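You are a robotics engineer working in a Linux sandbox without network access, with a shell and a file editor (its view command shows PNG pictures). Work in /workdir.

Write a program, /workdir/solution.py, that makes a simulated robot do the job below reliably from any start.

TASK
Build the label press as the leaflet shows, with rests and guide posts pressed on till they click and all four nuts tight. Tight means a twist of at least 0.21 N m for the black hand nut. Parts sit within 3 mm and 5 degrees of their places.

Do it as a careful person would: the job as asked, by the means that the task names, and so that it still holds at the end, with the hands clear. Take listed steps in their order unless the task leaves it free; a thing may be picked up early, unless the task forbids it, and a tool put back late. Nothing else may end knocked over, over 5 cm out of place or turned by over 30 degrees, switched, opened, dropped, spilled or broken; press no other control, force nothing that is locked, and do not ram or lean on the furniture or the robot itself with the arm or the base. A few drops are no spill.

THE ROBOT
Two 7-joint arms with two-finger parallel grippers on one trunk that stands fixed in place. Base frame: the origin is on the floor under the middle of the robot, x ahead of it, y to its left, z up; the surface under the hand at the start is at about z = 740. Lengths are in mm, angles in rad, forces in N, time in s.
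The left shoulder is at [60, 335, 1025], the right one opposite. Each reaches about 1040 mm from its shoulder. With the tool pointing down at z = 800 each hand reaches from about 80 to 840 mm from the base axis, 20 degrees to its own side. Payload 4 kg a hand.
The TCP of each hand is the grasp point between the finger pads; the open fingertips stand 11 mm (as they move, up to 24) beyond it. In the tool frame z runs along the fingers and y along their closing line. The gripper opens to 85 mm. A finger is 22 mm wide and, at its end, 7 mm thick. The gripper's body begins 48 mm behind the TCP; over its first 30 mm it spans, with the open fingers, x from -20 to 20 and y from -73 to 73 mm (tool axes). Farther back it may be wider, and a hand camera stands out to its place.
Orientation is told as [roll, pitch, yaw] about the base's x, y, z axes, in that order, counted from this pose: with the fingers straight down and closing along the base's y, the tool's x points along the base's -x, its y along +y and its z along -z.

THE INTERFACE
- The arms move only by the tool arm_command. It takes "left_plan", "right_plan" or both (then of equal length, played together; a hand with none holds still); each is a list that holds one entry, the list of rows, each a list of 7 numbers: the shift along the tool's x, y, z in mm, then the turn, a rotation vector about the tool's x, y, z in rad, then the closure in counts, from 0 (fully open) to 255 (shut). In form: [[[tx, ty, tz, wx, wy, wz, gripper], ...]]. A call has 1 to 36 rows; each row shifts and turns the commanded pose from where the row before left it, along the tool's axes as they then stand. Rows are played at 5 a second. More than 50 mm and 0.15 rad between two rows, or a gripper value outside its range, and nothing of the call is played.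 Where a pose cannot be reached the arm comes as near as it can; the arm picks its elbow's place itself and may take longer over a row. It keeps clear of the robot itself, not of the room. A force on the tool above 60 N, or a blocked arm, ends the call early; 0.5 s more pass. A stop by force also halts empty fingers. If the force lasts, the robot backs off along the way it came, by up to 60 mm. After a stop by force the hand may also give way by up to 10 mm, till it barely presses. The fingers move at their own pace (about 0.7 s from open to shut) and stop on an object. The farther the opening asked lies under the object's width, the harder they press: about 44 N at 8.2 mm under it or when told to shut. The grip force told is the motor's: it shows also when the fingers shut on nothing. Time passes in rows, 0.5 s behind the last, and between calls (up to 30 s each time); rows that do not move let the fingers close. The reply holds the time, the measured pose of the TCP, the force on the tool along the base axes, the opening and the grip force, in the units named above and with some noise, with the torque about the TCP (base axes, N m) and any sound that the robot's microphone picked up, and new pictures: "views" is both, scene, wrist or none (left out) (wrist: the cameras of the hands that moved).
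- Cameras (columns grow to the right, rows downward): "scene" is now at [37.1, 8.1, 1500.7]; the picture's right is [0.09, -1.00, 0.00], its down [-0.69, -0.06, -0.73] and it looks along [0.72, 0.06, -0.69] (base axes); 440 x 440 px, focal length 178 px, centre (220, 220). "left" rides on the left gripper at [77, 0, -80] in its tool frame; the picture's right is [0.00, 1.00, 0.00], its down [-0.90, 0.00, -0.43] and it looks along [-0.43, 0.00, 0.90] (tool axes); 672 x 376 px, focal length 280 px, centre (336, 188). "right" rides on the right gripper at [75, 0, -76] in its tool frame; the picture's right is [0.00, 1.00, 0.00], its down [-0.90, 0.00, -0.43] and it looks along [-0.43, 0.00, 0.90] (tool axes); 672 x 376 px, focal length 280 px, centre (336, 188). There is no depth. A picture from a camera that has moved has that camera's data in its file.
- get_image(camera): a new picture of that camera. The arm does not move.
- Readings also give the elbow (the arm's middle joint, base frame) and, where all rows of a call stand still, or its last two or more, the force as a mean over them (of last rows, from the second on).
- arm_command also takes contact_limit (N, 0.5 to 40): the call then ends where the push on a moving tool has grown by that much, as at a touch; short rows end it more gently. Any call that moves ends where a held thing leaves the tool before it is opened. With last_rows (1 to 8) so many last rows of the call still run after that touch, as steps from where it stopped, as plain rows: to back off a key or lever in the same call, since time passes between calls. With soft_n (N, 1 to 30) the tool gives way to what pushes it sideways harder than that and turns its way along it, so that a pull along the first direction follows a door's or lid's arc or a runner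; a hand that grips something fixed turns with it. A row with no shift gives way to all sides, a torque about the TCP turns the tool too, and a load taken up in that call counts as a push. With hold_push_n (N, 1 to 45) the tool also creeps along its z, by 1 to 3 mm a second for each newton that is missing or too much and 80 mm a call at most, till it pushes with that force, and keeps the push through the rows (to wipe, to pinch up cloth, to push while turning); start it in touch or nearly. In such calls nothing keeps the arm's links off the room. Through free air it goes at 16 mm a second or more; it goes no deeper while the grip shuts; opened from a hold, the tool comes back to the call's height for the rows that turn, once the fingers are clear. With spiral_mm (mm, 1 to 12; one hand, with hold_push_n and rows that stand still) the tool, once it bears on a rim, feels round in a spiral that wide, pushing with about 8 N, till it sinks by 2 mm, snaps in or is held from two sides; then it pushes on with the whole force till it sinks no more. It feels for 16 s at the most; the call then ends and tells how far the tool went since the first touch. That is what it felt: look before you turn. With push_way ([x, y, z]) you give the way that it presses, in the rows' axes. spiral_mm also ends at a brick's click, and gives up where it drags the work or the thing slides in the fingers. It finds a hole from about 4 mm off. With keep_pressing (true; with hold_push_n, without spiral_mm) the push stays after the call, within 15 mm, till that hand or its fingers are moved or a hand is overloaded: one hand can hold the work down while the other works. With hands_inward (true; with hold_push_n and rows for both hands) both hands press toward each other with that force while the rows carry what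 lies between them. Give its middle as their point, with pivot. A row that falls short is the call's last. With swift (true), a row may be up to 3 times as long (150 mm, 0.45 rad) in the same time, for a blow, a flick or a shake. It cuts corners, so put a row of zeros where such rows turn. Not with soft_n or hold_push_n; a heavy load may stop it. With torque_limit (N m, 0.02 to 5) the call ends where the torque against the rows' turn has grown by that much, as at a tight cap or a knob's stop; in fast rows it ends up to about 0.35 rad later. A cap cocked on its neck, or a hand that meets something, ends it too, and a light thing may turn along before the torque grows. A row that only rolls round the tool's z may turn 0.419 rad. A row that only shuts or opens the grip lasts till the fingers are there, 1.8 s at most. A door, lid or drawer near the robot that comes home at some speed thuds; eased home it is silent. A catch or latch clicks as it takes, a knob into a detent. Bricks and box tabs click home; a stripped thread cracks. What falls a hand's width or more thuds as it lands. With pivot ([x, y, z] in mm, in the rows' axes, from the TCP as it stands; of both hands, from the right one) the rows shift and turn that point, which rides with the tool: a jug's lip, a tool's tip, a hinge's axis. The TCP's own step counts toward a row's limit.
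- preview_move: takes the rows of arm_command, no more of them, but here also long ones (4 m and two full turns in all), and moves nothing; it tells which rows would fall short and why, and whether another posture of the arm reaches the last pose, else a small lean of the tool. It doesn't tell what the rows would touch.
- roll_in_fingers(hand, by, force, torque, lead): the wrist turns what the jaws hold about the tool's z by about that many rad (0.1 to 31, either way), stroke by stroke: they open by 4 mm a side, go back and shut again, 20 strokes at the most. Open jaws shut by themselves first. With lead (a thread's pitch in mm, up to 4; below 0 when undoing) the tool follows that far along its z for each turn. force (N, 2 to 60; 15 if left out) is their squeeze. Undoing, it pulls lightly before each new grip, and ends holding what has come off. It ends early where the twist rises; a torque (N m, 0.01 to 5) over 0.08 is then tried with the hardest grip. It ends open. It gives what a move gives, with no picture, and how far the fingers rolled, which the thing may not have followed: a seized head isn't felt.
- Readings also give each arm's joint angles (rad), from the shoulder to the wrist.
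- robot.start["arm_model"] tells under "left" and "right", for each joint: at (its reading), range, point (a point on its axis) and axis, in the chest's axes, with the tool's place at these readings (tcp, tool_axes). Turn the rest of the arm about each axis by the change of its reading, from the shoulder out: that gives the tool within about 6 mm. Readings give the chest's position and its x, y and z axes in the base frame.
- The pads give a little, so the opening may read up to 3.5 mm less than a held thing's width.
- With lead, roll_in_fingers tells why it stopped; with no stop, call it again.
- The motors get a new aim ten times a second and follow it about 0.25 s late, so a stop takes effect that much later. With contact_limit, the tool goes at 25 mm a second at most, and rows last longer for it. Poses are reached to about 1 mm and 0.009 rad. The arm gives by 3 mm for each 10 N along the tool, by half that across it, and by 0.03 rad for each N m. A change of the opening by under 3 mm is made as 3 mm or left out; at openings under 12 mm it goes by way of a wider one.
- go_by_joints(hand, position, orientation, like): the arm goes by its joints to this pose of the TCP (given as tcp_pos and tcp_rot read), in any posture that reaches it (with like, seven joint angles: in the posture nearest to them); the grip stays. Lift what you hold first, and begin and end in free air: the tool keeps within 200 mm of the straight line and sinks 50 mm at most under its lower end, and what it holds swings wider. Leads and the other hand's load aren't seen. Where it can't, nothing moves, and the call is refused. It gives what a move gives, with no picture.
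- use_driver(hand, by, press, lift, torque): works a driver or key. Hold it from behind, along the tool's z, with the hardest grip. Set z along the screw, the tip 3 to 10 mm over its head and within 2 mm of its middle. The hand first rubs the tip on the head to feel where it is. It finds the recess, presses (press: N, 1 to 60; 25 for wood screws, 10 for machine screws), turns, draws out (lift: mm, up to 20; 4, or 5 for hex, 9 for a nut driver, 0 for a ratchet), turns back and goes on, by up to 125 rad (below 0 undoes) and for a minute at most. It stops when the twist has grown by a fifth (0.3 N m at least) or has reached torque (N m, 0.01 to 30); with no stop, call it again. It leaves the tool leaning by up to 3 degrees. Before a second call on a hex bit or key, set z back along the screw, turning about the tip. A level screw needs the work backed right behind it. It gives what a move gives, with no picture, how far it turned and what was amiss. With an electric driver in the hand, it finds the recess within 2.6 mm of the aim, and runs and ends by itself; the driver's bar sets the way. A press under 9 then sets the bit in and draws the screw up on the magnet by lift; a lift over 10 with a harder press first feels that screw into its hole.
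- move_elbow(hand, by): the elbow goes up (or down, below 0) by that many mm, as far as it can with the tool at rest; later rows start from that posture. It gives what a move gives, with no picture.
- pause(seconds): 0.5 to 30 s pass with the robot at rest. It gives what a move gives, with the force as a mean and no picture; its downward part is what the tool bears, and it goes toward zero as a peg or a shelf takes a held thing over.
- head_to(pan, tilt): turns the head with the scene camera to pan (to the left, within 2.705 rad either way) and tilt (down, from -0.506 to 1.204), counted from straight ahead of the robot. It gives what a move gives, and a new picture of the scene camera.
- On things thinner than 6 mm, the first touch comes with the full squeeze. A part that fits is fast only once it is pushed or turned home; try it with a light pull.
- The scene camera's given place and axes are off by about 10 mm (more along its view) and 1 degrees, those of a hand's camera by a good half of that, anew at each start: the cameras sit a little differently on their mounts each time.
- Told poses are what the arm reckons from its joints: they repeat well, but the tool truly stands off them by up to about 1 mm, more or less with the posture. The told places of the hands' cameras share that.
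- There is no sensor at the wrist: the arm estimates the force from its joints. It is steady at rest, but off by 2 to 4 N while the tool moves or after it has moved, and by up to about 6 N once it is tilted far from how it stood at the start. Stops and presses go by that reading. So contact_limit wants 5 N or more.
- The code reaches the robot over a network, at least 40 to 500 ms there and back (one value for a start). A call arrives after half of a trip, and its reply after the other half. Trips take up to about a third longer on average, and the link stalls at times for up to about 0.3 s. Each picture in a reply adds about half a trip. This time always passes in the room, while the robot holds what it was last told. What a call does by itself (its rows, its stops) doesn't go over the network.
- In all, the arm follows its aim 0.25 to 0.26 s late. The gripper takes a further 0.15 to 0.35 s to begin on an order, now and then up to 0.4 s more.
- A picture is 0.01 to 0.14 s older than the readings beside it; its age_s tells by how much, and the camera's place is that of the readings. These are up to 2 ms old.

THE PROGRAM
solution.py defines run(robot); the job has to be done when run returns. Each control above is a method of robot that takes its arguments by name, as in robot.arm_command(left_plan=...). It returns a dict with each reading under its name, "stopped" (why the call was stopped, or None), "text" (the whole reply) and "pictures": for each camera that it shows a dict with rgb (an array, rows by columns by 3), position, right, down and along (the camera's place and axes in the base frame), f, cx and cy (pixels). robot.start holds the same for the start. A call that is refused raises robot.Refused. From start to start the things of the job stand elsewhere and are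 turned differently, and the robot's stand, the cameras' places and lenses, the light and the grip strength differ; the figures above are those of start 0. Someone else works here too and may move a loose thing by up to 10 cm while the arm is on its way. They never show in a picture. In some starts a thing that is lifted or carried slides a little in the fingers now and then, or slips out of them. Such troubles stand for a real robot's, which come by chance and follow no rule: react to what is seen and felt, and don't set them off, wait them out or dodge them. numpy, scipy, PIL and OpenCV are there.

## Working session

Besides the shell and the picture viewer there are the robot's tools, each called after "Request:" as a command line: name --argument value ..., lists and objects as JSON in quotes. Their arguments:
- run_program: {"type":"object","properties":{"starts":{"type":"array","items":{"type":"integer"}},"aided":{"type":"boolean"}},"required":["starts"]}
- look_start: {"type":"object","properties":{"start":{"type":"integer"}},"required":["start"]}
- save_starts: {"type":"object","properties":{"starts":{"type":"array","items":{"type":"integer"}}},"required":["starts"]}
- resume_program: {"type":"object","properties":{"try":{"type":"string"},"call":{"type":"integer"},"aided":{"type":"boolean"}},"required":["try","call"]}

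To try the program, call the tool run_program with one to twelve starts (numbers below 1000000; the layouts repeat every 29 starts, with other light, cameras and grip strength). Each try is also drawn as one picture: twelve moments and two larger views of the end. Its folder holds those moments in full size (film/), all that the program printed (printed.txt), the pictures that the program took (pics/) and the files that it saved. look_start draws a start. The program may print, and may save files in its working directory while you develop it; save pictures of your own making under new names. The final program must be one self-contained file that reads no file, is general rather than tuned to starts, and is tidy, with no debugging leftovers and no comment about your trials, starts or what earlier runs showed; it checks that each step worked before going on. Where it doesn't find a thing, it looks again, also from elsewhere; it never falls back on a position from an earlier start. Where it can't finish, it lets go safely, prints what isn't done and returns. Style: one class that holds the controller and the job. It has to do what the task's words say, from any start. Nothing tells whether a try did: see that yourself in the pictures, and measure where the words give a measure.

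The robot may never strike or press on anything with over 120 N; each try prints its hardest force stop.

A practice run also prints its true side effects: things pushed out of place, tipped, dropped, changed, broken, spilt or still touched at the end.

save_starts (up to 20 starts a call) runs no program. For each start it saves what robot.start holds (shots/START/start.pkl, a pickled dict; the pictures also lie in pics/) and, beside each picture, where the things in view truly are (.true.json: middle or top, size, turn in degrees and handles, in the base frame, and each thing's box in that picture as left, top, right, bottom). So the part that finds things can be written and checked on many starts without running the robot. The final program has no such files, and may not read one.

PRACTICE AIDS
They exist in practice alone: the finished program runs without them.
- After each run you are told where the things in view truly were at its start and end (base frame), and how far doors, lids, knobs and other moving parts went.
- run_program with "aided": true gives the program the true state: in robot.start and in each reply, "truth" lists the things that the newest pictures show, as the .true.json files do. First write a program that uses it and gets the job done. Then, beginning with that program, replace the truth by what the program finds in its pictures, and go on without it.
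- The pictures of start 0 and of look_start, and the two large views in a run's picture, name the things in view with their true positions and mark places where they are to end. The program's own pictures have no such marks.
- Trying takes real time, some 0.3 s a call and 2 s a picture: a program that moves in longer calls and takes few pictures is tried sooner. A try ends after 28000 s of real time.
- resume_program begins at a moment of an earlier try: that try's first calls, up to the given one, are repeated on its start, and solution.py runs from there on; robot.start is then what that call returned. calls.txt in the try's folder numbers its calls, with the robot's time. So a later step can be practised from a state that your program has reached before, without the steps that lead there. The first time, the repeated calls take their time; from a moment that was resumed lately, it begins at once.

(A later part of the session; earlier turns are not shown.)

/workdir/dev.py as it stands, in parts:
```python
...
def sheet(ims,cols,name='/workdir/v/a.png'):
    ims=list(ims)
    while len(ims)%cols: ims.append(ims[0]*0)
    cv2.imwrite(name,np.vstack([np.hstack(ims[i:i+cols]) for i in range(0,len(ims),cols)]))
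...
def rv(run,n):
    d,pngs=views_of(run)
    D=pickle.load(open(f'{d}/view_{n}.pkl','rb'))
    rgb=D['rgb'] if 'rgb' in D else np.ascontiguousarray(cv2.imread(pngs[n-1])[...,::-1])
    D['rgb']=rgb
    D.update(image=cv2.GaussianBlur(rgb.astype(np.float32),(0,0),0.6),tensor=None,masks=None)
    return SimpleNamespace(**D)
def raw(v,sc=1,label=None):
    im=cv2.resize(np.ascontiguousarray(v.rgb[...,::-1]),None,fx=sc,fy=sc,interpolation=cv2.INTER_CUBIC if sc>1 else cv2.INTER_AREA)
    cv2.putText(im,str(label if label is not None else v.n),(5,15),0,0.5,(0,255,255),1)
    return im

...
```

```bash
cd /workdir && grep -n "#612\|#615\|#618\|#621" runs/021_start120/log.txt | cut -c1-900; ls runs/021_start120 | head -20; grep -n "^ *61[0-9]\|^ *62[0-2]" runs/021_start120/calls.txt | cut -c1-400; sed -n 1010,1080p runs/021_start120/log.txt | grep -v "^  File\|^    \|Traceback" | cut -c1-200
```

```text
983:  #612 1792.5 r roll_in_fingers [668.8 -52.4 828.3] hd -114 err [ -7.7   0.6 -13.5] [  -4.2    0.1 -144.7] F [-1.6, -0.1, -11.8] T [0.18, 0.12, -0.05] op 29.2/35.3 J [ 0.5  1.1  0.3  0.7 -0.3  1.4 -2.3] stops so far: 1, the hardest at 60 N stopped: the force on the tool passed its limit at 60 N (the readings are from after the stop); the commanded pose is now the measured one fingers rolled: 2.356 strokes: 2
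986:  #615 1861.7 r roll_in_fingers [667.9 -49.9 835.5] hd -130 err [-5.4 -1.3 -1. ] [  -1.1   -0.2 -160.2] F [-0.6, -1.6, 1.3] T [0.17, -0.11, -0.09] op 44.0/0.0 J [ 0.5  1.1  0.4  0.8 -0.3  1.3 -2.6] stops so far: 1, the hardest at 60 N fingers rolled: 15.359 strokes: 6
989:  #618 1934.6 r roll_in_fingers [667.9 -49.5 834.6] hd 7 err [ 0.   0.4 -1.9] [ -0.6   0.1 -23.6] F [-1.1, -1.9, 1.5] T [0.32, -0.02, -0.03] op 45.1/0.1 J [ 0.4  1.1 -0.2  0.8  0.2  1.3 -0.4] stops so far: 1, the hardest at 60 N fingers rolled: 12.444 strokes: 7 stopped: the twist at the wrist rose to the torque asked for
992:  #621 1950.4 r roll_in_fingers [668.  -49.6 836.8] hd 0 err [ 0.1 -0.1  0.3] [ -0.3   0.2 -30.1] F [-0.7, -1.5, 0.7] T [0.15, -0.04, -0.05] op 44.4/0.1 J [ 0.4  1.1 -0.2  0.8  0.2  1.3 -0.5] stops so far: 1, the hardest at 60 N fingers rolled: 0.384 strokes: 2 stopped: the twist at the wrist rose to the torque asked for
calls.txt
film
film.png
held_126.pkl
held_138.pkl
held_141.pkl
held_151.pkl
held_154.pkl
held_230.pkl
held_231.pkl
held_25.pkl
held_28.pkl
held_38.pkl
held_48.pkl
held_51.pkl
held_65.pkl
held_68.pkl
held_71.pkl
held_93.pkl
held_96.pkl
610:610 1783.2 s arm_command
611:611 1785.6 s arm_command
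612:612 1792.5 s roll_in_fingers
613:613 1796.3 s arm_command
614:614 1797.7 s arm_command
615:615 1861.7 s roll_in_fingers
616:616 1864.5 s arm_command
617:617 1866.1 s arm_command
618:618 1934.6 s roll_in_fingers
619:619 1935.6 s arm_command
620:620 1936.8 s arm_command
621:621 1950.4 s roll_in_fingers
622:622 1951.8 s arm_command
RuntimeError: the board is not where it was

clear_hands
  #628 1961.6 r 16 [ 491.4 -531.3  979.1] hd 0 err [ 1.4 -1.3 -0.9] [0.1 0.  0.1] F [-2.3, -0.1, 0.9] T [0.1, -0.37, -0.03] op 85.1/0.0 J [-1.2  0.3 -0.8  1.9  0.1  0.6  0.4] stops so far: 1, the hard
  #629 1965.4 l 16 [575.7  13.3 950.9] hd -20 err [-0.5 -0.3 -0.3] [-0.2  0.3 -0. ] F [-0.7, -0.1, 0.3] T [-0.17, -0.18, 0.06] op 84.7/0.0 J [ 0.6  0.5 -0.   1.6  0.2  0.6 -0.4] stops so far: 1, the h
  #630 view 156 left
  board <622.8 25.5 765.9 | -0.0 -0.1 -18.3> share 0.83 1136.40
=== step 16 fit a black hand nut after call 630 t 1965.40
slide <622.8 25.5 765.5 | 0.0 0.0 -18.3> -> <609.2 0.0 765.5 | 0.0 0.0 0.0>
  #631 1997.7 l 19 [596.2 169.9 869.7] hd -108 err [-0.8 -0.4 -0.2] [-0.2 -0.   0.1] F [-1.2, -1.4, -0.2] T [-0.02, 0.14, 0.13] op 84.7/0.1 J [-0.5  1.3 -1.1  1.2  0.3  1.2  1.6] stops so far: 1, the 
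  #632 view 157 left
  board <622.9 25.4 765.9 | 0.0 0.1 -18.4> share 0.74 1055.60
  #633 2002.2 r 18 [515.9 -75.9 869.8] hd 72 err [ 0.2 -0.6 -0.1] [ 0.2  0.2 -0. ] F [0.7, 1.0, -0.7] T [0.07, 0.15, 0.01] op 85.1/0.0 J [-0.5  0.9 -1.   2.   0.3  0.1  0.9] stops so far: 1, the harde
  #634 view 158 right
  board <622.1 25.1 765.5 | 0.1 -0.0 -18.5> share 0.82 1000.70
  #635 2004.4 l 4 [598.1 170.5 836. ] hd -109 err [0.7 0.3 0.5] [ 0.2 -0.1 -0.3] F [-1.1, -0.7, -1.8] T [-0.2, 0.22, 0.12] op 32.9/0.1 J [-0.5  1.3 -1.1  1.2  0.3  1.2  1.6] stops so far: 1, the harde
  #636 2007.4 l 12 [598.1 170.7 794.9] hd -108 err [ 0.7  0.5 -0.6] [ 0.1 -0.   0.2] F [-3.4, 0.1, 0.7] T [-0.02, -0.22, 0.36] op 32.9/0.1 J [-0.5  1.4 -1.1  1.2  0.3  1.2  1.7] stops so far: 1, the h
  touch 10 left -0.57
  #637 2009.3 r 4 [514.7 -75.2 834.5] hd 72 err [ 0.1  0.1 -0. ] [ 0.1 -0.4  0.1] F [-1.3, 1.8, 1.6] T [-0.23, 0.0, -0.15] op 33.3/0.1 J [-0.5  1.  -0.9  2.   0.3  0.   0.9] stops so far: 1, the harde
  #638 2012.1 r 11 [514.6 -75.9 794.6] hd 72 err [ 0.  -0.6  0.1] [0.1 0.1 0.1] F [0.0, 1.7, 0.4] T [-0.16, 0.15, -0.1] op 33.3/0.0 J [-0.5  1.1 -0.9  2.   0.4 -0.   0.9] stops so far: 1, the hardest 
  touch 10 left 0.08
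  #639 2013.3 l 1 [597.6 170.7 794.9] hd -108 err [ 0.2  0.5 -0.6] [ 0.1  0.  -0. ] F [-5.4, 1.0, 1.3] T [-0.05, -0.2, 0.34] op 18.1/35.8 J [-0.5  1.4 -1.1  1.2  0.3  1.2  1.7] stops so far: 1, the ha
  #639 2013.3 r 1 [515.1 -76.1 794.7] hd 71 err [ 0.5 -0.8  0.2] [0.1 0.  0. ] F [1.3, 2.1, 0.9] T [-0.27, 0.14, -0.24] op 18.5/35.9 J [-0.5  1.1 -0.9  2.   0.4 -0.   0.9] stops so far: 1, the hardest
  #640 2016.7 l 14 [542.8 131.  795.2] hd -89 err [ 4.4  4.  -0.3] [ 0.1 -0.4  1. ] F [3.7, 1.6, -0.3] T [0.03, 0.0, 0.38] op 17.8/35.6 J [-0.6  1.2 -1.   1.7  0.3  0.5  1.3] stops so far: 1, the hard
  #640 2016.7 r 14 [ 530.7 -130.2  794.7] hd 91 err [-7.2  1.9  0.2] [-0.   0.8  1.2] F [-8.2, 1.5, 1.9] T [-0.04, 0.26, 0.35] op 18.5/35.7 J [-0.6  1.3 -1.1  1.7  0.5  0.6  1.2] stops so far: 1, the 
  #641 2018.4 l 1 [542.7 131.  795.1] hd -89 err [ 4.3  4.  -0.4] [ 0.  -0.4  1.1] F [-1.6, -2.6, -0.8] T [-0.04, 0.08, 0.2] op 32.9/0.1 J [-0.6  1.2 -1.   1.7  0.3  0.5  1.3] stops so far: 1, the har
  #641 2018.4 r 1 [ 530.6 -130.2  794.8] hd 91 err [-7.3  1.9  0.3] [-0.1  0.7  1.2] F [0.5, 1.5, -0.3] T [-0.06, 0.27, 0.1] op 33.3/0.1 J [-0.6  1.3 -1.1  1.7  0.5  0.6  1.2] stops so far: 1, the har
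  #642 2020.0 l 4 [538.2 126.8 895.9] hd -90 err [-0.2 -0.2  0.4] [0.1 0.  0.1] F [-2.3, -0.3, 0.1] T [-0.22, 0.04, 0.3] op 32.9/0.1 J [-0.7  1.1 -1.2  1.7  0.2  0.7  1.3] stops so far: 1, the hardest
  #642 2020.0 r 4 [ 537.9 -132.5  895. ] hd 90 err [ 0.  -0.4  0.5] [-0.2  0.1  0. ] F [0.3, 0.6, -0.9] T [0.08, 0.21, 0.0] op 33.3/0.1 J [-0.7  1.1 -1.2  1.7  0.4  0.7  1.2] stops so far: 1, the hard
  #643 view 159 left
  board <604.8 -4.7 765.6 | 0.1 -0.7 -2.7> share 0.56 1139.30
slid <604.8 -4.7 765.5 | 0.0 0.0 -2.7>
slide <604.8 -4.7 765.5 | 0.0 0.0 -2.7> -> <609.2 0.0 765.5 | 0.0 0.0 0.0>
  #644 2031.5 r 16 [ 491.4 -530.3  981.1] hd 0 err [ 1.4 -0.3  1.1] [-0.3  0.1  0.1] F [-1.4, -1.0, 0.4] T [0.3, -0.14, -0.16] op 33.3/0.1 J [-1.2  0.3 -0.8  1.9  0.1  0.6  0.4] stops so far: 1, the h
  #645 2033.5 l 7 [541.3 127.9 869.2] hd -92 err [ 0.2  0.  -0.7] [0.  0.1 0.3] F [-1.6, -0.7, 0.7] T [-0.17, 0.15, 0.28] op 85.1/0.1 J [-0.6  1.1 -1.1  1.7  0.3  0.7  1.3] stops so far: 1, the hardes
  #646 view 160 left
  board <607.0 -4.2 765.6 | 0.0 0.2 -3.7> share 0.73 1038.30
  #647 2038.0 r 18 [ 529.4 -128.5  870. ] hd 86 err [0.5 0.3 0.1] [-0.4  0.1  0.1] F [0.2, -0.5, 0.5] T [0.17, 0.1, 0.02] op 84.7/0.2 J [-0.7  1.1 -1.2  1.8  0.4  0.6  1.1] stops so far: 1, the hardes
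  #648 view 161 right
  board <606.3 -5.0 765.4 | 0.1 -0.1 -3.8> share 0.83 992.90
  #649 2039.7 l 4 [546.  129.  835.7] hd -94 err [ 0.5 -0.4  0.4] [ 0.   0.1 -0.3] F [-2.2, -0.1, -1.0] T [-0.39, 0.09, 0.34] op 32.9/0.0 J [-0.6  1.2 -1.1  1.6  0.3  0.7  1.4] stops so far: 1, the ha
  #650 2042.7 l 12 [545.7 129.1 795.1] hd -93 err [ 0.2 -0.3 -0.2] [0.  0.  0.3] F [-1.2, -0.9, 0.2] T [-0.13, 0.0, 0.12] op 32.9/0.0 J [-0.6  1.3 -1.1  1.6  0.3  0.7  1.4] stops so far: 1, the hardes
  touch 10 left -0.17
  #651 2044.1 r 4 [ 527.6 -129.9  833.9] hd 86 err [-0.2 -0.4 -0.4] [0.1 0.2 0.2] F [1.0, 0.0, 0.6] T [0.07, 0.24, 0.11] op 32.6/0.1 J [-0.7  1.2 -1.1  1.8  0.4  0.5  1.2] stops so far: 1, the hardest
  #652 2046.9 r 11 [ 528.1 -129.3  795. ] hd 86 err [0.3 0.2 0.7] [ 0.1 -0.  -0.1] F [-0.3, 0.3, -0.4] T [0.15, 0.07, 0.03] op 32.6/0.0 J [-0.7  1.2 -1.1  1.8  0.5  0.5  1.2] stops so far: 1, the hard
  touch 10 left 0.72
  #653 2048.3 l 1 [545.  129.  795.5] hd -94 err [-0.5 -0.4  0.2] [-0.1  0.2 -0. ] F [-3.6, 0.2, 0.9] T [-0.2, 0.09, 0.06] op 18.5/36.0 J [-0.6  1.3 -1.1  1.6  0.3  0.7  1.4] stops so far: 1, the hard
  #653 2048.3 r 1 [ 528.4 -129.4  795.2] hd 86 err [0.6 0.1 0.9] [ 0.1 -0.1 -0.1] F [0.2, 0.1, 0.0] T [0.12, 0.05, -0.08] op 18.5/35.7 J [-0.7  1.2 -1.1  1.8  0.5  0.5  1.2] stops so far: 1, the harde
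  #654 2049.9 l 5 [543.2 130.7 795.6] hd -89 err [ 1.9 -1.9  0.3] [-0.1 -0.4  0.6] F [2.4, -6.1, 0.3] T [-0.04, 0.07, 0.25] op 17.8/36.3 J [-0.6  1.2 -1.   1.7  0.3  0.6  1.4] stops so far: 1, the har
  #654 2049.9 r 5 [ 532.2 -129.   794.9] hd 91 err [-8.5 -2.2  0.6] [-0.1  0.6  0.8] F [-13.1, -8.1, 4.2] T [0.03, 0.24, 0.33] op 18.5/35.7 J [-0.6  1.3 -1.1  1.7  0.5  0.6  1.2] stops so far: 1, the 
  #655 2051.6 l 1 [543.4 131.  795.5] hd -89 err [ 2.1 -1.6  0.2] [-0.1 -0.3  0.6] F [-1.0, -1.6, 0.5] T [-0.02, 0.09, 0.14] op 33.3/0.0 J [-0.6  1.2 -1.   1.7  0.3  0.6  1.4] stops so far: 1, the har
  #655 2051.6 r 1 [ 532.2 -129.1  795. ] hd 91 err [-8.5 -2.3  0.7] [-0.1  0.4  0.9] F [-0.4, 0.1, 0.2] T [-0.03, 0.08, -0.03] op 33.3/0.1 J [-0.6  1.3 -1.1  1.7  0.5  0.6  1.2] stops so far: 1, the h
  #656 2053.1 l 4 [541.5 132.6 895.4] hd -90 err [ 0.2 -0.   0.1] [0.  0.  0.3] F [-1.4, 0.5, -1.8] T [-0.41, -0.02, 0.31] op 33.3/0.1 J [-0.7  1.1 -1.2  1.7  0.2  0.7  1.3] stops so far: 1, the harde
  #656 2053.1 r 4 [ 540.8 -127.1  895.6] hd 90 err [ 0.1 -0.3  1.3] [-0.1 -0.2 -0.3] F [0.2, 2.6, -1.1] T [-0.02, 0.18, -0.08] op 33.3/0.1 J [-0.7  1.1 -1.2  1.7  0.4  0.7  1.2] stops so far: 1, the h
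  #657 view 162 left
  board <607.3 -3.2 766.0 | 0.0 0.0 -3.3> share 0.81 1091.80
slid <607.3 -3.2 765.5 | 0.0 0.0 -3.3>
slide <607.3 -3.2 765.5 | 0.0 0.0 -3.3> -> <609.2 0.0 765.5 | 0.0 0.0 0.0>
  #658 2064.7 r 16 [ 488.6 -530.3  979.5] hd -0 err [-1.4 -0.3 -0.5] [-0.  -0.4 -0.1] F [-1.5, -0.5, 0.7] T [0.15, -0.17, -0.14] op 33.3/0.1 J [-1.3  0.3 -0.9  1.9  0.1  0.6  0.4] stops so far: 1, the
  #659 2066.7 l 7 [545.4 130.1 869.9] hd -93 err [0.5 0.2 0. ] [-0.1 -0.1  0.5] F [-0.3, -0.2, 1.0] T [0.09, 0.23, 0.17] op 85.1/0.0 J [-0.6  1.1 -1.1  1.6  0.3  0.7  1.3] stops so far: 1, the hardest
  #660 view 163 left
  board <607.7 -3.5 765.6 | -0.0 0.1 -3.3> share 0.72 1045.60
  #661 2071.2 r 18 [ 530.5 -128.8  869.9] hd 87 err [ 0.1 -0.3  0. ] [ 0.3 -0.1 -0.2] F [0.6, -1.0, 1.8] T [-0.05, 0.2, 0.04] op 85.1/0.1 J [-0.7  1.1 -1.2  1.8  0.4  0.6  1.1] stops so far: 1, the ha
  #662 view 164 right
  board <606.8 -4.2 765.2 | 0.2 -0.1 -3.4> share 0.84 1032.60
  #663 2073.3 l 4 [545.1 129.4 835.4] hd -94 err [-0.3 -0.3  0.3] [-0.1 -0.1 -0.2] F [-0.9, -2.3, -0.1] T [-0.1, 0.19, 0.11] op 33.3/0.0 J [-0.6  1.2 -1.1  1.6  0.3  0.7  1.4] stops so far: 1, the har
  #664 2076.3 l 12 [545.4 129.8 795.2] hd -93 err [0.  0.1 0.1] [ 0.3 -0.1 -0.1] F [-0.6, -0.6, 1.0] T [-0.04, 0.2, 0.17] op 33.3/0.1 J [-0.6  1.2 -1.1  1.6  0.3  0.7  1.4] stops so far: 1, the hardes
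  touch 10 left 0.10
```

```bash
cd /workdir && cat devwrap.py; cat t_slip.py; cat dev.py | head -80
```

```text
# ================= development wrapper
import pickle as _pk, time as _time, os as _os, traceback as _tb
np.set_printoptions(precision=2,suppress=True,linewidth=200)
_FORMS={f.name:f for f in PARTS}
def _fmt(a):
    if isinstance(a,(float,np.floating)): return '%.2f'%a
    if isinstance(a,np.ndarray) and a.shape==(4,4): return '<%.1f %.1f %.1f | %.1f %.1f %.1f>'%(*a[:3,3],*np.degrees(Rotation.from_matrix(a[:3,:3]).as_euler('xyz')))
    return str(a)
_fit=fit; _last=[None]
def fit(*a,**k):
    r=_fit(*a,**k); _last[0]=(a[2],*r); return r
class Dev(PressBuilder):
    nview=0; ncall=0; KEEP=('aim','closure','mount','offset','board','board_home','edge','nview','ncall')
    def note(self,*a):
        with open('log.txt','a') as f: f.write(' '.join(_fmt(x) for x in a)+'\n')
    def say(self,*a):
        self.note(*a); print(' '.join(_fmt(x) for x in a))
    def call(self,control,**k):
        self.ncall+=1
        s=super().call(control,**k); r=self.reading
        hands=[h for h in SIDE if h+'_plan' in k or k.get('hand')==h] or list(SIDE)
        extra=[l for l in r['text'].split('\n') if not l.startswith(('left_','right_','chest','head','time_s','left joints','right joints'))]
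        for h in hands:
            T=self.tool(h); n=len(k[h+'_plan'][0]) if h+'_plan' in k else control
            A=self.aim[h]
            for row in k.get(h+'_plan',[[]])[0]: A=A@pose(row[:3],row[3:6])
            e=np.degrees(turn_of(T@inverse(A)))
            self.note(f"  #{self.ncall} {r['time_s']} {h[0]} {n} {np.round(T[:3,3],1)} hd {np.degrees(heading_of(T)):.0f} err {np.round((T-A)[:3,3],1)} {np.round(e,1)} F {r[h+'_force']} T {r[h+'_torque']} op {r[h+'_opening']}/{r[h+'_gripper_force']} J {np.round(r[h+'_joint angles'],1)}",' '.join(extra)[:700])
        return s
    def look(self,hand):
        v=super().look(hand); self.ncall+=1; self.nview+=1; v.n=self.nview; v.hand=hand; v.call=self.ncall
        _pk.dump(dict({k:x for k,x in vars(v).items() if k not in('image','tensor','masks')},rgb=self._rgb,truth=self._truth,board=self.board,world=[(p.form.name,p.frame) for p in self.loose()],fitted=[(p.form.name,p.place) for p in self.fitted()],held=self.held and (self.held.part.form.name,self.held.held)),open(f'view_{self.nview}.pkl','wb'))
        self.note(f"  #{self.ncall} view {self.nview} {hand}")
        return v
    def take_in(self,view,*a,**k):
        was=[p.frame for p in self.parts]; super().take_in(view,*a,**k)
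        ch=[(p.form.name.split()[-1],None if w is None else w[:2,3].round().tolist(),None if p.frame is None else p.frame[:2,3].round().tolist()) for p,w in zip(self.parts,was) if (w is None)!=(p.frame is None) or (w is not None and norm((w-p.frame)[:3,3])>6)]
        if ch: self.note('  take_in',' '.join(f'{n}:{a}->{b}' for n,a,b in ch))
    def pick(self,plan):
        t=plan.part.frame@plan.tool
        self.note('pick',plan.part.form.name,plan.part.frame,plan.hand,'cost',plan.cost,'w',plan.width,plan.opening,'hd %.0f lean %.0f'%(np.degrees(heading_of(t)),180-np.degrees(tilt_of(t))))
        ok=super().pick(plan); self.note('picked',ok); return ok
    def see_held(self,view,plan):
        was=view.tool@plan.held
        _pk.dump((plan.part.form.name,was),open(f'held_{view.n}.pkl','wb'))
        try: return super().see_held(view,plan)
        finally:
            f=_last[0][1]; H=flat(*was[:3,3],heading_of(view.tool))
            self.note('  held',f,'share',_last[0][2],'moved',(inverse(H)@f)[:3,3],np.degrees(H[:3,:3].T@turn_of(f@inverse(was))))
    def see_board(self,view,*a,**k):
        try: return super().see_board(view,*a,**k)
        finally: self.note('  board',_last[0][1],'share',*_last[0][2:])
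    def sits(self,hand,form,place):
        n=self.nview; ok=super().sits(hand,form,place); seat,f,share,_=_last[0]
        self.note('check',ok,'views',self.nview-n,share,(inverse(seat)@f)[:3,3],np.degrees(turn_of(inverse(seat)@f))); return ok
    def put_on(self,plan,place,entry):
        t=super().put_on(plan,place,entry); self.note('put_on left',self.tool(plan.hand)[2,3]-t[2,3]); return t
    def touch(self,hand,goal,limit,*a):
        left=super().touch(hand,goal,limit,*a); self.note('  touch',limit,'left',left); return left
    def look_closely(self,part,point):
        t=_time.process_time(); super().look_closely(part,point)
        self.note('closely',part.form.name,np.array(point),'views',self.nview-3,'->',part.frame,'cpu',_time.process_time()-t)
    def find(self,part):
        self.note('find',part.form.name,part.last,'fallen',part.fallen); super().find(part); self.note('found',part.frame)
    def stand_up(self,part):
        self.note('stand_up',part.form.name,part.frame); super().stand_up(part)
    def put_down(self,plan,spot):
        self.note('put_down',plan.part.form.name,spot,plan.hand,'w',plan.width,'tool',spot@inverse(plan.held)); super().put_down(plan,spot)
    def slide_board(self,goal):
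        self.note('slide',self.board,'->',goal); super().slide_board(goal); self.note('slid',self.board)
    def save(self,i):
        D={k:getattr(self,k) for k in self.KEEP if hasattr(self,k)}
        D['parts']=[(p.form.name,{k:x for k,x in vars(p).items() if k!='form'}) for p in self.parts]
        _pk.dump(D,open(f'state_{i}.pkl','wb'))
    def load(self,D):
        D=dict(D); self.held=None; self.clicked=False; self.edge=510.
        for k,x in D.items(): setattr(self,k,[SimpleNamespace(**{'form':_FORMS[n],'last':None,'fallen':False,**d}) for n,d in x] if k=='parts' else x)
        if 'board_home' not in D: self.board_home=self.board
    first=0; last=99
    def steps(self):
        def wrapped(i,name,step):
            tries=[0]
            def go():
                if not tries[0]: self.save(i); self.note('=== step',i,name,'after call',self.ncall,'t',self.reading['time_s'])
                tries[0]+=1
                try: step()
                except Exception as e:
                    self.say('TROUBLE step',i,repr(e)); self.note(_tb.format_exc()); raise
                self.save(i+1)
            return go
        return [(name,wrapped(i,name,step)) for i,(name,step) in enumerate(super().steps()) if self.first<=i<=self.last]
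    def clear_hands(self):
        self.note('clear_hands')
        try: super().clear_hands()
        except Exception as e:
            self.say('TROUBLE clearing',repr(e)); self.note(_tb.format_exc()); raise
    def go(self,first=0,last=99):
        self.first,self.last=first,last; self.build(); self.say('calls',self.ncall,'t',self.reading['time_s'])
class _Spy:
    def __init__(self,robot): self._r=robot
    def __getattr__(self,k): return getattr(self._r,k)
    def get_image(self,camera):
        r=self._r.get_image(camera=camera); self.owner._rgb=r['pictures'][camera]['rgb']; self.owner._truth=r.get('truth'); return r
def dev(robot,state=None,cls=None):
    spy=_Spy(robot)
    if state is not None:
        import base64
        D=_pk.loads(base64.b64decode(state))
        st=dict(robot.start); st['pictures']={h:dict(position=[0,0,0],right=[1,0,0],down=[0,1,0],along=[0,0,1]) for h in SIDE}; spy.start=st
    b=(cls or Dev)(spy); spy.owner=b
    if state is not None: b.load(D)
    return b
import inspect as _insp
class Slippy(Dev):
    """lets go of the carried part at a random row"""
    P=0.45; rng=None; streak=0
    def call(self,control,**k):
        if self.reading['time_s']>5200 and not getattr(self,'late',0): self.late=1; raise ValueError('late')
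        if self.rng is None: self.rng=np.random.default_rng(int(abs(self.reading['left_tcp_pos'][0]*977+self.reading['right_tcp_pos'][1]*131+SEED*7919)))
        fn=[f.function for f in _insp.stack(0)[1:5]]
        if self.held and 'bring' in fn and 'put_down' not in fn and control=='arm_command':
            if self.streak<1 and self.rng.random()<self.P:
                self.streak+=1
                h=self.held.hand; rows=[list(r) for r in k[h+'_plan'][0]]
                i=int(self.rng.integers(1,len(rows))); rows=rows[:i+3]
                for r in rows[i:]: r[6]=closure_for(self.held.width+10)
                self.note('INJECT',self.held.part.form.name,'row',i,'of',len(k[h+'_plan'][0]))
                super().call(control,**{h+'_plan':[rows]}); self.closure[h]=closure_for(self.held.width+10)
                return 'the held thing left the tool'
            self.streak=0
        return super().call(control,**k)
    def attempt(self,step):
        seen=[]
        def guarded():
            try: step()
            except RuntimeError as e:
                if 'slipped' not in str(e) and str(e) in seen: raise KeyError(str(e))
                seen.append(str(e)); raise
        try: super().attempt(guarded)
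        except (KeyError,RuntimeError) as e:
            self.say('GIVEN UP',e); self.clear_hands()
            raise
    def tighten(self,plan,tool):
        if FAST:
            self.held=None; self.call("roll_in_fingers",hand=plan.hand,by=4,lead=1.25,torque=0.3); self.aim[plan.hand]=self.tool(plan.hand); self.closure[plan.hand]=closure_for(self.opening(plan.hand))
            self.play({plan.hand:[raised(self.aim[plan.hand],z) for z in (10,40,70)]}); self.settle(plan.hand); self.travel(plan.hand,raised(tool,60)); return True
        return super().tighten(plan,tool)
SEED=0; FAST=False
def run(robot):
    dev(robot,cls=Slippy).go()
import pickle,os
for f in ['a_geom','b_shapes','c_parts','d_fit','e_find']:
    if os.path.exists(f'/workdir/src/{f}.py'): exec(compile(open(f'/workdir/src/{f}.py').read(),f,'exec'))
np.set_printoptions(precision=2,suppress=True,linewidth=170)
R0=np.diag([-1.,1.,-1.])
def campose(pic):
    R=np.array([pic['right'],pic['down'],pic['along']]).T; u,_,vt=np.linalg.svd(R); return pose(pic['position'],u@vt)
def toolpose(last,hand): return pose(last[hand+'_tcp_pos'],Rotation.from_euler('xyz',last[hand+'_tcp_rot']).as_matrix()@R0)
def mount(hand,start=0):
    st=pickle.load(open(f'/workdir/shots/{start}/start.pkl','rb')); return inverse(toolpose(st,hand))@campose(st['pictures'][hand])
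def mkview(pic,last,hand,fix=np.eye(4)):
    R=np.array([pic['right'],pic['down'],pic['along']]).T; u,_,vt=np.linalg.svd(R)
    told=pose(pic['position'],u@vt)
    tool=toolpose(last,hand) if hand+'_tcp_pos' in last else told@inverse(mount(hand))
    return SimpleNamespace(rgb=pic['rgb'],image=cv2.GaussianBlur(pic['rgb'].astype(np.float32),(0,0),0.6),told=told,camera=told@fix,f=pic['f'],centre=np.array([pic['cx'],pic['cy']])-0.5,tool=tool,opening=last.get(hand+'_opening',85),grain=4.0,hand=hand,tensor=None,masks=None)
def lv(d,n,hand,fix=np.eye(4)):
    p=pickle.load(open(f'/workdir/runs/{d}/pic_{n}.pkl','rb')); return mkview(p['pic'],p['last'],hand,fix)
def draw(view,items,sc=2,others=(),crop=None,grip=False):
    im=cv2.resize(np.ascontiguousarray(view.rgb[...,::-1]),None,fx=sc,fy=sc,interpolation=cv2.INTER_CUBIC)
    allp=[]
    for form,frame in items:
        m=match_edges(view,form,frame,others,1.5)
        if not len(m.points): continue
        px=project(view,carry(frame,m.points)); allp.append(px)
        for p,w,o in zip(px,m.weights,m.offsets):
            cv2.circle(im,tuple(((p+0.5)*sc*16-8).astype(int)),16,(255,0,255) if w>0 and abs(o)<1 else (0,0,255),-1,cv2.LINE_AA,4)
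    if grip:
        for b in gripper_shape(view.opening).boxes[1:]:
            e=np.vstack([rectangle(*b[:4],b[4],step=1),rectangle(*b[:4],b[5],step=1),uprights(*b,step=1)])
            for p in project(view,carry(view.tool,e[:,:3])):
                if abs(p).max()<2000: cv2.circle(im,tuple(((p+0.5)*sc).astype(int)),0,(0,255,255),-1)
    if crop and allp:
        p=np.vstack(allp)*sc; c=(p.min(0)+p.max(0))/2; r=max(p.max(0)-p.min(0))/2+15
        M=np.array([[crop/2/r,0,crop/2-c[0]*crop/2/r],[0,crop/2/r,crop/2-c[1]*crop/2/r]])
        im=cv2.warpAffine(im,M,(crop,crop),flags=cv2.INTER_LINEAR)
    elif crop: im=np.zeros((crop,crop,3),np.uint8)
    return im
def sheet(ims,cols,name='/workdir/v/a.png'):
    ims=list(ims)
    while len(ims)%cols: ims.append(ims[0]*0)
    cv2.imwrite(name,np.vstack([np.hstack(ims[i:i+cols]) for i in range(0,len(ims),cols)]))
_line=line
def frozen(build):
    """keeps the sample counts of the first build"""
    counts=[]
    def run(D):
        global line
        i=[0]
        def ln(a,b,weight=1.0,painted=False,step=3.0):
            if i[0]>=len(counts): counts.append(len(_line(a,b,weight,painted,step)))
            n=counts[i[0]]; i[0]+=1
            return _line(a,b,weight,painted,norm(np.array(b,float)-a)/n)
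        line=ln
        try: return build(D)
        finally: line=_line
    return run

import glob,json
def views_of(run):
    d=f'/workdir/runs/{run}'
    pngs=[p for p in sorted(glob.glob(d+'/pics/*.png')) if not os.path.basename(p).startswith('000_')]
    return d,pngs
def rv(run,n):
    d,pngs=views_of(run)
    D=pickle.load(open(f'{d}/view_{n}.pkl','rb'))
    rgb=D['rgb'] if 'rgb' in D else np.ascontiguousarray(cv2.imread(pngs[n-1])[...,::-1])
    D['rgb']=rgb
    D.update(image=cv2.GaussianBlur(rgb.astype(np.float32),(0,0),0.6),tensor=None,masks=None)
    return SimpleNamespace(**D)
def raw(v,sc=1,label=None):
    im=cv2.resize(np.ascontiguousarray(v.rgb[...,::-1]),None,fx=sc,fy=sc,interpolation=cv2.INTER_CUBIC if sc>1 else cv2.INTER_AREA)
    cv2.putText(im,str(label if label is not None else v.n),(5,15),0,0.5,(0,255,255),1)
    return im

def offline(run,i):
    """the controller with a saved state and no robot"""
    G={}; exec(compile(open('/workdir/solution.py').read(),'solution.py','exec'),G)
    b=G['Dev'].__new__(G['Dev']); b.load(pickle.load(open(f'/workdir/runs/{run}/state_{i}.pkl','rb'))); b.note=lambda *a: print(*[G['_fmt'](x) for x in a])
    return SimpleNamespace(**G),b
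FORMS={f.name:f for f in PARTS}
```

```bash
cd /workdir && sed -n 80,140p dev.py; cat ev.py; python3 - <<'E'
from dev import *
ims=[raw(rv('021_start120',n)) for n in (151,152,154,155,156,159)]
sheet(ims,2)
for n in (152,153,154,155,156):
    v=rv('021_start120',n); print(n)
    for t in v.truth or []: print('   ',{k:t[k] for k in t if k not in('box','size','handles')})
E
```

```text
FORMS={f.name:f for f in PARTS}
def zoom(v,point,r,size=400,items=()):
    c=project(v,np.array(point,float)); k=size/2/r
    M=np.array([[k,0,size/2-k*c[0]],[0,k,size/2-k*c[1]]])
    im=cv2.warpAffine(np.ascontiguousarray(v.rgb[...,::-1]),M,(size,size),flags=cv2.INTER_CUBIC)
    for form,F in items:
        e,px,n=visible_edges(v,form,F)
        for p in px: cv2.circle(im,tuple(((p*k+M[:,2])*16).astype(int)),14,(255,255,0),-1,cv2.LINE_AA,4)
    cv2.putText(im,str(v.n),(5,15),0,0.5,(0,255,255),1)
    return im
def held_of(run,n):
    name,F=pickle.load(open(f'/workdir/runs/{run}/held_{n}.pkl','rb')); return FORMS[name],F
def sub(f,a,b):
    p=f'/workdir/src/{f}.py'; s=open(p).read(); assert s.count(a)==1,(f,a,s.count(a)); open(p,'w').write(s.replace(a,b))
# recovery events of a run with the truth beside each close look
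import sys,re,pickle,numpy as np
run=sys.argv[1]; N=int(sys.argv[2]) if len(sys.argv)>2 else 30; n=0
skip=int(sys.argv[3]) if len(sys.argv)>3 else 0
def tr(view,name,near):
    for k in (1,0,2,3,-1):
        try: T=pickle.load(open(f'/workdir/runs/{run}/view_{view+k}.pkl','rb'))['truth']
        except Exception: continue
        T=[t for t in (T or []) if t['name']==name and np.hypot(*(np.array(t['centre'][:2])-near))<90]
        if T: return [(t['centre'],t['yaw'],t['tilt']) for t in T]
for l in open(f'/workdir/runs/{run}/log.txt'):
    l=l.rstrip()
    if l.startswith(('INJECT','closely','stand_up','put_down','TROUBLE','picked False')):
        if l.startswith('TROUBLE') and 'slipped' in l: continue
        if l.startswith('closely'):
            m=re.match(r'closely (.*) \[\s*(\S+)\s+(\S+).*views (\d+) -> (.*) cpu',l)
            l=f'closely {m[1].split()[-1]} v{m[4]} at {float(m[2]):.0f},{float(m[3]):.0f} -> {m[5]}  TRUE {tr(int(m[4]),m[1],np.array([float(m[2]),float(m[3])]))}'
        n+=1
        if n>skip: print(l[:190])
        if n>=N+skip: break
152
    {'name': 'press board', 'centre': [607.0, 1.0, 776.0], 'yaw': -89.0, 'tilt': 0, 'foot_top_z': [740.0, 811.0]}
    {'name': 'white platen', 'centre': [577.0, 0.0, 771.0], 'yaw': -89.0, 'tilt': 0, 'foot_top_z': [766.0, 776.0]}
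    {'name': 'hinge bar', 'centre': [680.0, 1.0, 799.0], 'yaw': -89.0, 'tilt': 0, 'foot_top_z': [780.0, 817.0]}
    {'name': 'printing screen', 'centre': [596.0, 1.0, 788.0], 'yaw': -89.0, 'tilt': 0, 'foot_top_z': [778.0, 798.0]}
    {'name': 'brass strip', 'centre': [675.0, 1.0, 801.0], 'yaw': -89.0, 'tilt': 0, 'foot_top_z': [796.0, 806.0]}
    {'name': 'blue bearing block', 'centre': [692.0, 114.0, 776.0], 'yaw': -89.0, 'tilt': 0, 'foot_top_z': [766.0, 786.0]}
    {'name': 'yellow bearing top', 'centre': [691.0, 113.0, 793.0], 'yaw': 90.0, 'tilt': 0, 'foot_top_z': [786.0, 800.0]}
    {'name': 'blue bearing block', 'centre': [694.0, -110.0, 776.0], 'yaw': -90.0, 'tilt': 0, 'foot_top_z': [766.0, 786.0]}
    {'name': 'yellow bearing top', 'centre': [694.0, -109.0, 793.0], 'yaw': 90.0, 'tilt': 0, 'foot_top_z': [786.0, 800.0]}
    {'name': 'white guide post', 'centre': [538.0, -105.0, 781.0], 'yaw': -101.0, 'tilt': 0, 'foot_top_z': [766.0, 796.0]}
    {'name': 'white guide post', 'centre': [536.0, 106.0, 781.0], 'yaw': -63.0, 'tilt': 0, 'foot_top_z': [766.0, 796.0]}
    {'name': 'black hand nut', 'centre': [714.0, -110.0, 808.0], 'yaw': -160.0, 'tilt': 0, 'foot_top_z': [800.0, 816.0]}
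    {'name': 'black hand nut', 'centre': [635.0, -325.0, 748.0], 'yaw': -138.0, 'tilt': 0, 'foot_top_z': [740.0, 756.0]}
    {'name': 'black hand nut', 'centre': [712.0, 114.0, 808.0], 'yaw': 121.0, 'tilt': 0, 'foot_top_z': [800.0, 816.0]}
    {'name': 'black hand nut', 'centre': [586.0, -403.0, 748.0], 'yaw': -63.0, 'tilt': 0, 'foot_top_z': [740.0, 756.0]}
    {'name': 'leaflet', 'centre': [1066.0, 14.0, 873.0], 'yaw': -85.0, 'tilt': 0, 'foot_top_z': [740.0, 1005.0]}
153
    {'name': 'press board', 'centre': [607.0, 1.0, 776.0], 'yaw': -89.0, 'tilt': 0, 'foot_top_z': [740.0, 811.0]}
    {'name': 'white platen', 'centre': [577.0, 0.0, 771.0], 'yaw': -89.0, 'tilt': 0, 'foot_top_z': [766.0, 776.0]}
    {'name': 'hinge bar', 'centre': [680.0, 1.0, 799.0], 'yaw': -89.0, 'tilt': 0, 'foot_top_z': [780.0, 817.0]}
    {'name': 'printing screen', 'centre': [596.0, 1.0, 788.0], 'yaw': -89.0, 'tilt': 0, 'foot_top_z': [778.0, 798.0]}
    {'name': 'brass strip', 'centre': [675.0, 1.0, 801.0], 'yaw': -89.0, 'tilt': 0, 'foot_top_z': [796.0, 806.0]}
    {'name': 'blue bearing block', 'centre': [692.0, 114.0, 776.0], 'yaw': -89.0, 'tilt': 0, 'foot_top_z': [766.0, 786.0]}
    {'name': 'yellow bearing top', 'centre': [691.0, 113.0, 793.0], 'yaw': 90.0, 'tilt': 0, 'foot_top_z': [786.0, 800.0]}
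    {'name': 'blue bearing block', 'centre': [694.0, -110.0, 776.0], 'yaw': -90.0, 'tilt': 0, 'foot_top_z': [766.0, 786.0]}
    {'name': 'yellow bearing top', 'centre': [694.0, -109.0, 793.0], 'yaw': 90.0, 'tilt': 0, 'foot_top_z': [786.0, 800.0]}
    {'name': 'white guide post', 'centre': [538.0, -105.0, 781.0], 'yaw': -101.0, 'tilt': 0, 'foot_top_z': [766.0, 796.0]}
    {'name': 'black hand nut', 'centre': [714.0, -110.0, 808.0], 'yaw': -160.0, 'tilt': 0, 'foot_top_z': [800.0, 816.0]}
    {'name': 'black hand nut', 'centre': [635.0, -325.0, 748.0], 'yaw': -138.0, 'tilt': 0, 'foot_top_z': [740.0, 756.0]}
    {'name': 'black hand nut', 'centre': [712.0, 114.0, 808.0], 'yaw': 121.0, 'tilt': 0, 'foot_top_z': [800.0, 816.0]}
    {'name': 'black hand nut', 'centre': [586.0, -403.0, 748.0], 'yaw': -63.0, 'tilt': 0, 'foot_top_z': [740.0, 756.0]}
154
    {'name': 'press board', 'centre': [607.0, 1.0, 776.0], 'yaw': -89.0, 'tilt': 0, 'foot_top_z': [740.0, 811.0]}
    {'name': 'white platen', 'centre': [577.0, 0.0, 771.0], 'yaw': -89.0, 'tilt': 0, 'foot_top_z': [766.0, 776.0]}
    {'name': 'hinge bar', 'centre': [680.0, 1.0, 799.0], 'yaw': -89.0, 'tilt': 0, 'foot_top_z': [780.0, 817.0]}
    {'name': 'printing screen', 'centre': [596.0, 1.0, 788.0], 'yaw': -89.0, 'tilt': 0, 'foot_top_z': [778.0, 798.0]}
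    {'name': 'brass strip', 'centre': [675.0, 1.0, 801.0], 'yaw': -89.0, 'tilt': 0, 'foot_top_z': [796.0, 806.0]}
    {'name': 'blue bearing block', 'centre': [692.0, 114.0, 776.0], 'yaw': -89.0, 'tilt': 0, 'foot_top_z': [766.0, 786.0]}
    {'name': 'yellow bearing top', 'centre': [691.0, 113.0, 793.0], 'yaw': 90.0, 'tilt': 0, 'foot_top_z': [786.0, 800.0]}
    {'name': 'blue bearing block', 'centre': [694.0, -110.0, 776.0], 'yaw': -90.0, 'tilt': 0, 'foot_top_z': [766.0, 786.0]}
    {'name': 'yellow bearing top', 'centre': [694.0, -109.0, 793.0], 'yaw': 90.0, 'tilt': 0, 'foot_top_z': [786.0, 800.0]}
    {'name': 'white guide post', 'centre': [538.0, -105.0, 781.0], 'yaw': -101.0, 'tilt': 0, 'foot_top_z': [766.0, 796.0]}
    {'name': 'white guide post', 'centre': [536.0, 106.0, 781.0], 'yaw': -63.0, 'tilt': 0, 'foot_top_z': [766.0, 796.0]}
    {'name': 'black hand nut', 'centre': [714.0, -110.0, 808.0], 'yaw': -160.0, 'tilt': 0, 'foot_top_z': [800.0, 816.0]}
    {'name': 'black hand nut', 'centre': [677.0, -52.0, 837.0], 'yaw': -113.0, 'tilt': 1, 'foot_top_z': [828.0, 845.0]}
    {'name': 'black hand nut', 'centre': [712.0, 114.0, 808.0], 'yaw': 121.0, 'tilt': 0, 'foot_top_z': [800.0, 816.0]}
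    {'name': 'black hand nut', 'centre': [586.0, -403.0, 748.0], 'yaw': -63.0, 'tilt': 0, 'foot_top_z': [740.0, 756.0]}
    {'name': 'leaflet', 'centre': [1066.0, 14.0, 873.0], 'yaw': -85.0, 'tilt': 0, 'foot_top_z': [740.0, 1005.0]}
155
    {'name': 'press board', 'centre': [623.0, 25.0, 776.0], 'yaw': -108.0, 'tilt': 0, 'foot_top_z': [740.0, 811.0]}
    {'name': 'white platen', 'centre': [544.0, 34.0, 771.0], 'yaw': -79.0, 'tilt': 0, 'foot_top_z': [766.0, 775.0]}
    {'name': 'hinge bar', 'centre': [691.0, 1.0, 799.0], 'yaw': -109.0, 'tilt': 0, 'foot_top_z': [780.0, 817.0]}
    {'name': 'printing screen', 'centre': [612.0, 28.0, 788.0], 'yaw': -109.0, 'tilt': 0, 'foot_top_z': [778.0, 798.0]}
    {'name': 'brass strip', 'centre': [687.0, 2.0, 801.0], 'yaw': -109.0, 'tilt': 0, 'foot_top_z': [796.0, 806.0]}
    {'name': 'blue bearing block', 'centre': [740.0, 105.0, 776.0], 'yaw': -108.0, 'tilt': 0, 'foot_top_z': [766.0, 786.0]}
    {'name': 'yellow bearing top', 'centre': [740.0, 104.0, 793.0], 'yaw': 71.0, 'tilt': 0, 'foot_top_z': [786.0, 800.0]}
    {'name': 'blue bearing block', 'centre': [667.0, -108.0, 776.0], 'yaw': -109.0, 'tilt': 0, 'foot_top_z': [766.0, 786.0]}
    {'name': 'yellow bearing top', 'centre': [667.0, -108.0, 793.0], 'yaw': 73.0, 'tilt': 0, 'foot_top_z': [786.0, 800.0]}
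    {'name': 'white guide post', 'centre': [523.0, -53.0, 781.0], 'yaw': -120.0, 'tilt': 0, 'foot_top_z': [766.0, 796.0]}
    {'name': 'white guide post', 'centre': [590.0, 147.0, 781.0], 'yaw': -82.0, 'tilt': 0, 'foot_top_z': [766.0, 796.0]}
    {'name': 'black hand nut', 'centre': [688.0, -115.0, 808.0], 'yaw': -176.0, 'tilt': 0, 'foot_top_z': [800.0, 816.0]}
    {'name': 'black hand nut', 'centre': [668.0, -50.0, 814.0], 'yaw': 48.0, 'tilt': 0, 'foot_top_z': [806.0, 822.0]}
    {'name': 'black hand nut', 'centre': [759.0, 97.0, 808.0], 'yaw': 101.0, 'tilt': 0, 'foot_top_z': [800.0, 816.0]}
    {'name': 'black hand nut', 'centre': [586.0, -403.0, 748.0], 'yaw': -63.0, 'tilt': 0, 'foot_top_z': [740.0, 756.0]}
    {'name': 'leaflet', 'centre': [1066.0, 14.0, 873.0], 'yaw': -85.0, 'tilt': 0, 'foot_top_z': [740.0, 1005.0]}
156
    {'name': 'press board', 'centre': [623.0, 25.0, 776.0], 'yaw': -108.0, 'tilt': 0, 'foot_top_z': [740.0, 811.0]}
    {'name': 'white platen', 'centre': [544.0, 34.0, 771.0], 'yaw': -79.0, 'tilt': 0, 'foot_top_z': [766.0, 775.0]}
    {'name': 'hinge bar', 'centre': [691.0, 1.0, 799.0], 'yaw': -109.0, 'tilt': 0, 'foot_top_z': [780.0, 817.0]}
    {'name': 'printing screen', 'centre': [612.0, 28.0, 788.0], 'yaw': -109.0, 'tilt': 0, 'foot_top_z': [778.0, 798.0]}
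    {'name': 'brass strip', 'centre': [687.0, 2.0, 801.0], 'yaw': -109.0, 'tilt': 0, 'foot_top_z': [796.0, 806.0]}
    {'name': 'blue bearing block', 'centre': [740.0, 105.0, 776.0], 'yaw': -108.0, 'tilt': 0, 'foot_top_z': [766.0, 786.0]}
    {'name': 'yellow bearing top', 'centre': [740.0, 104.0, 793.0], 'yaw': 71.0, 'tilt': 0, 'foot_top_z': [786.0, 800.0]}
    {'name': 'blue bearing block', 'centre': [667.0, -108.0, 776.0], 'yaw': -109.0, 'tilt': 0, 'foot_top_z': [766.0, 786.0]}
    {'name': 'yellow bearing top', 'centre': [667.0, -108.0, 793.0], 'yaw': 73.0, 'tilt': 0, 'foot_top_z': [786.0, 800.0]}
    {'name': 'white guide post', 'centre': [523.0, -53.0, 781.0], 'yaw': -120.0, 'tilt': 0, 'foot_top_z': [766.0, 796.0]}
    {'name': 'white guide post', 'centre': [590.0, 147.0, 781.0], 'yaw': -82.0, 'tilt': 0, 'foot_top_z': [766.0, 796.0]}
    {'name': 'black hand nut', 'centre': [688.0, -115.0, 808.0], 'yaw': -176.0, 'tilt': 0, 'foot_top_z': [800.0, 816.0]}
    {'name': 'black hand nut', 'centre': [668.0, -50.0, 814.0], 'yaw': 48.0, 'tilt': 0, 'foot_top_z': [806.0, 822.0]}
    {'name': 'black hand nut', 'centre': [759.0, 97.0, 808.0], 'yaw': 101.0, 'tilt': 0, 'foot_top_z': [800.0, 816.0]}
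    {'name': 'black hand nut', 'centre': [586.0, -403.0, 748.0], 'yaw': -63.0, 'tilt': 0, 'foot_top_z': [740.0, 756.0]}
```

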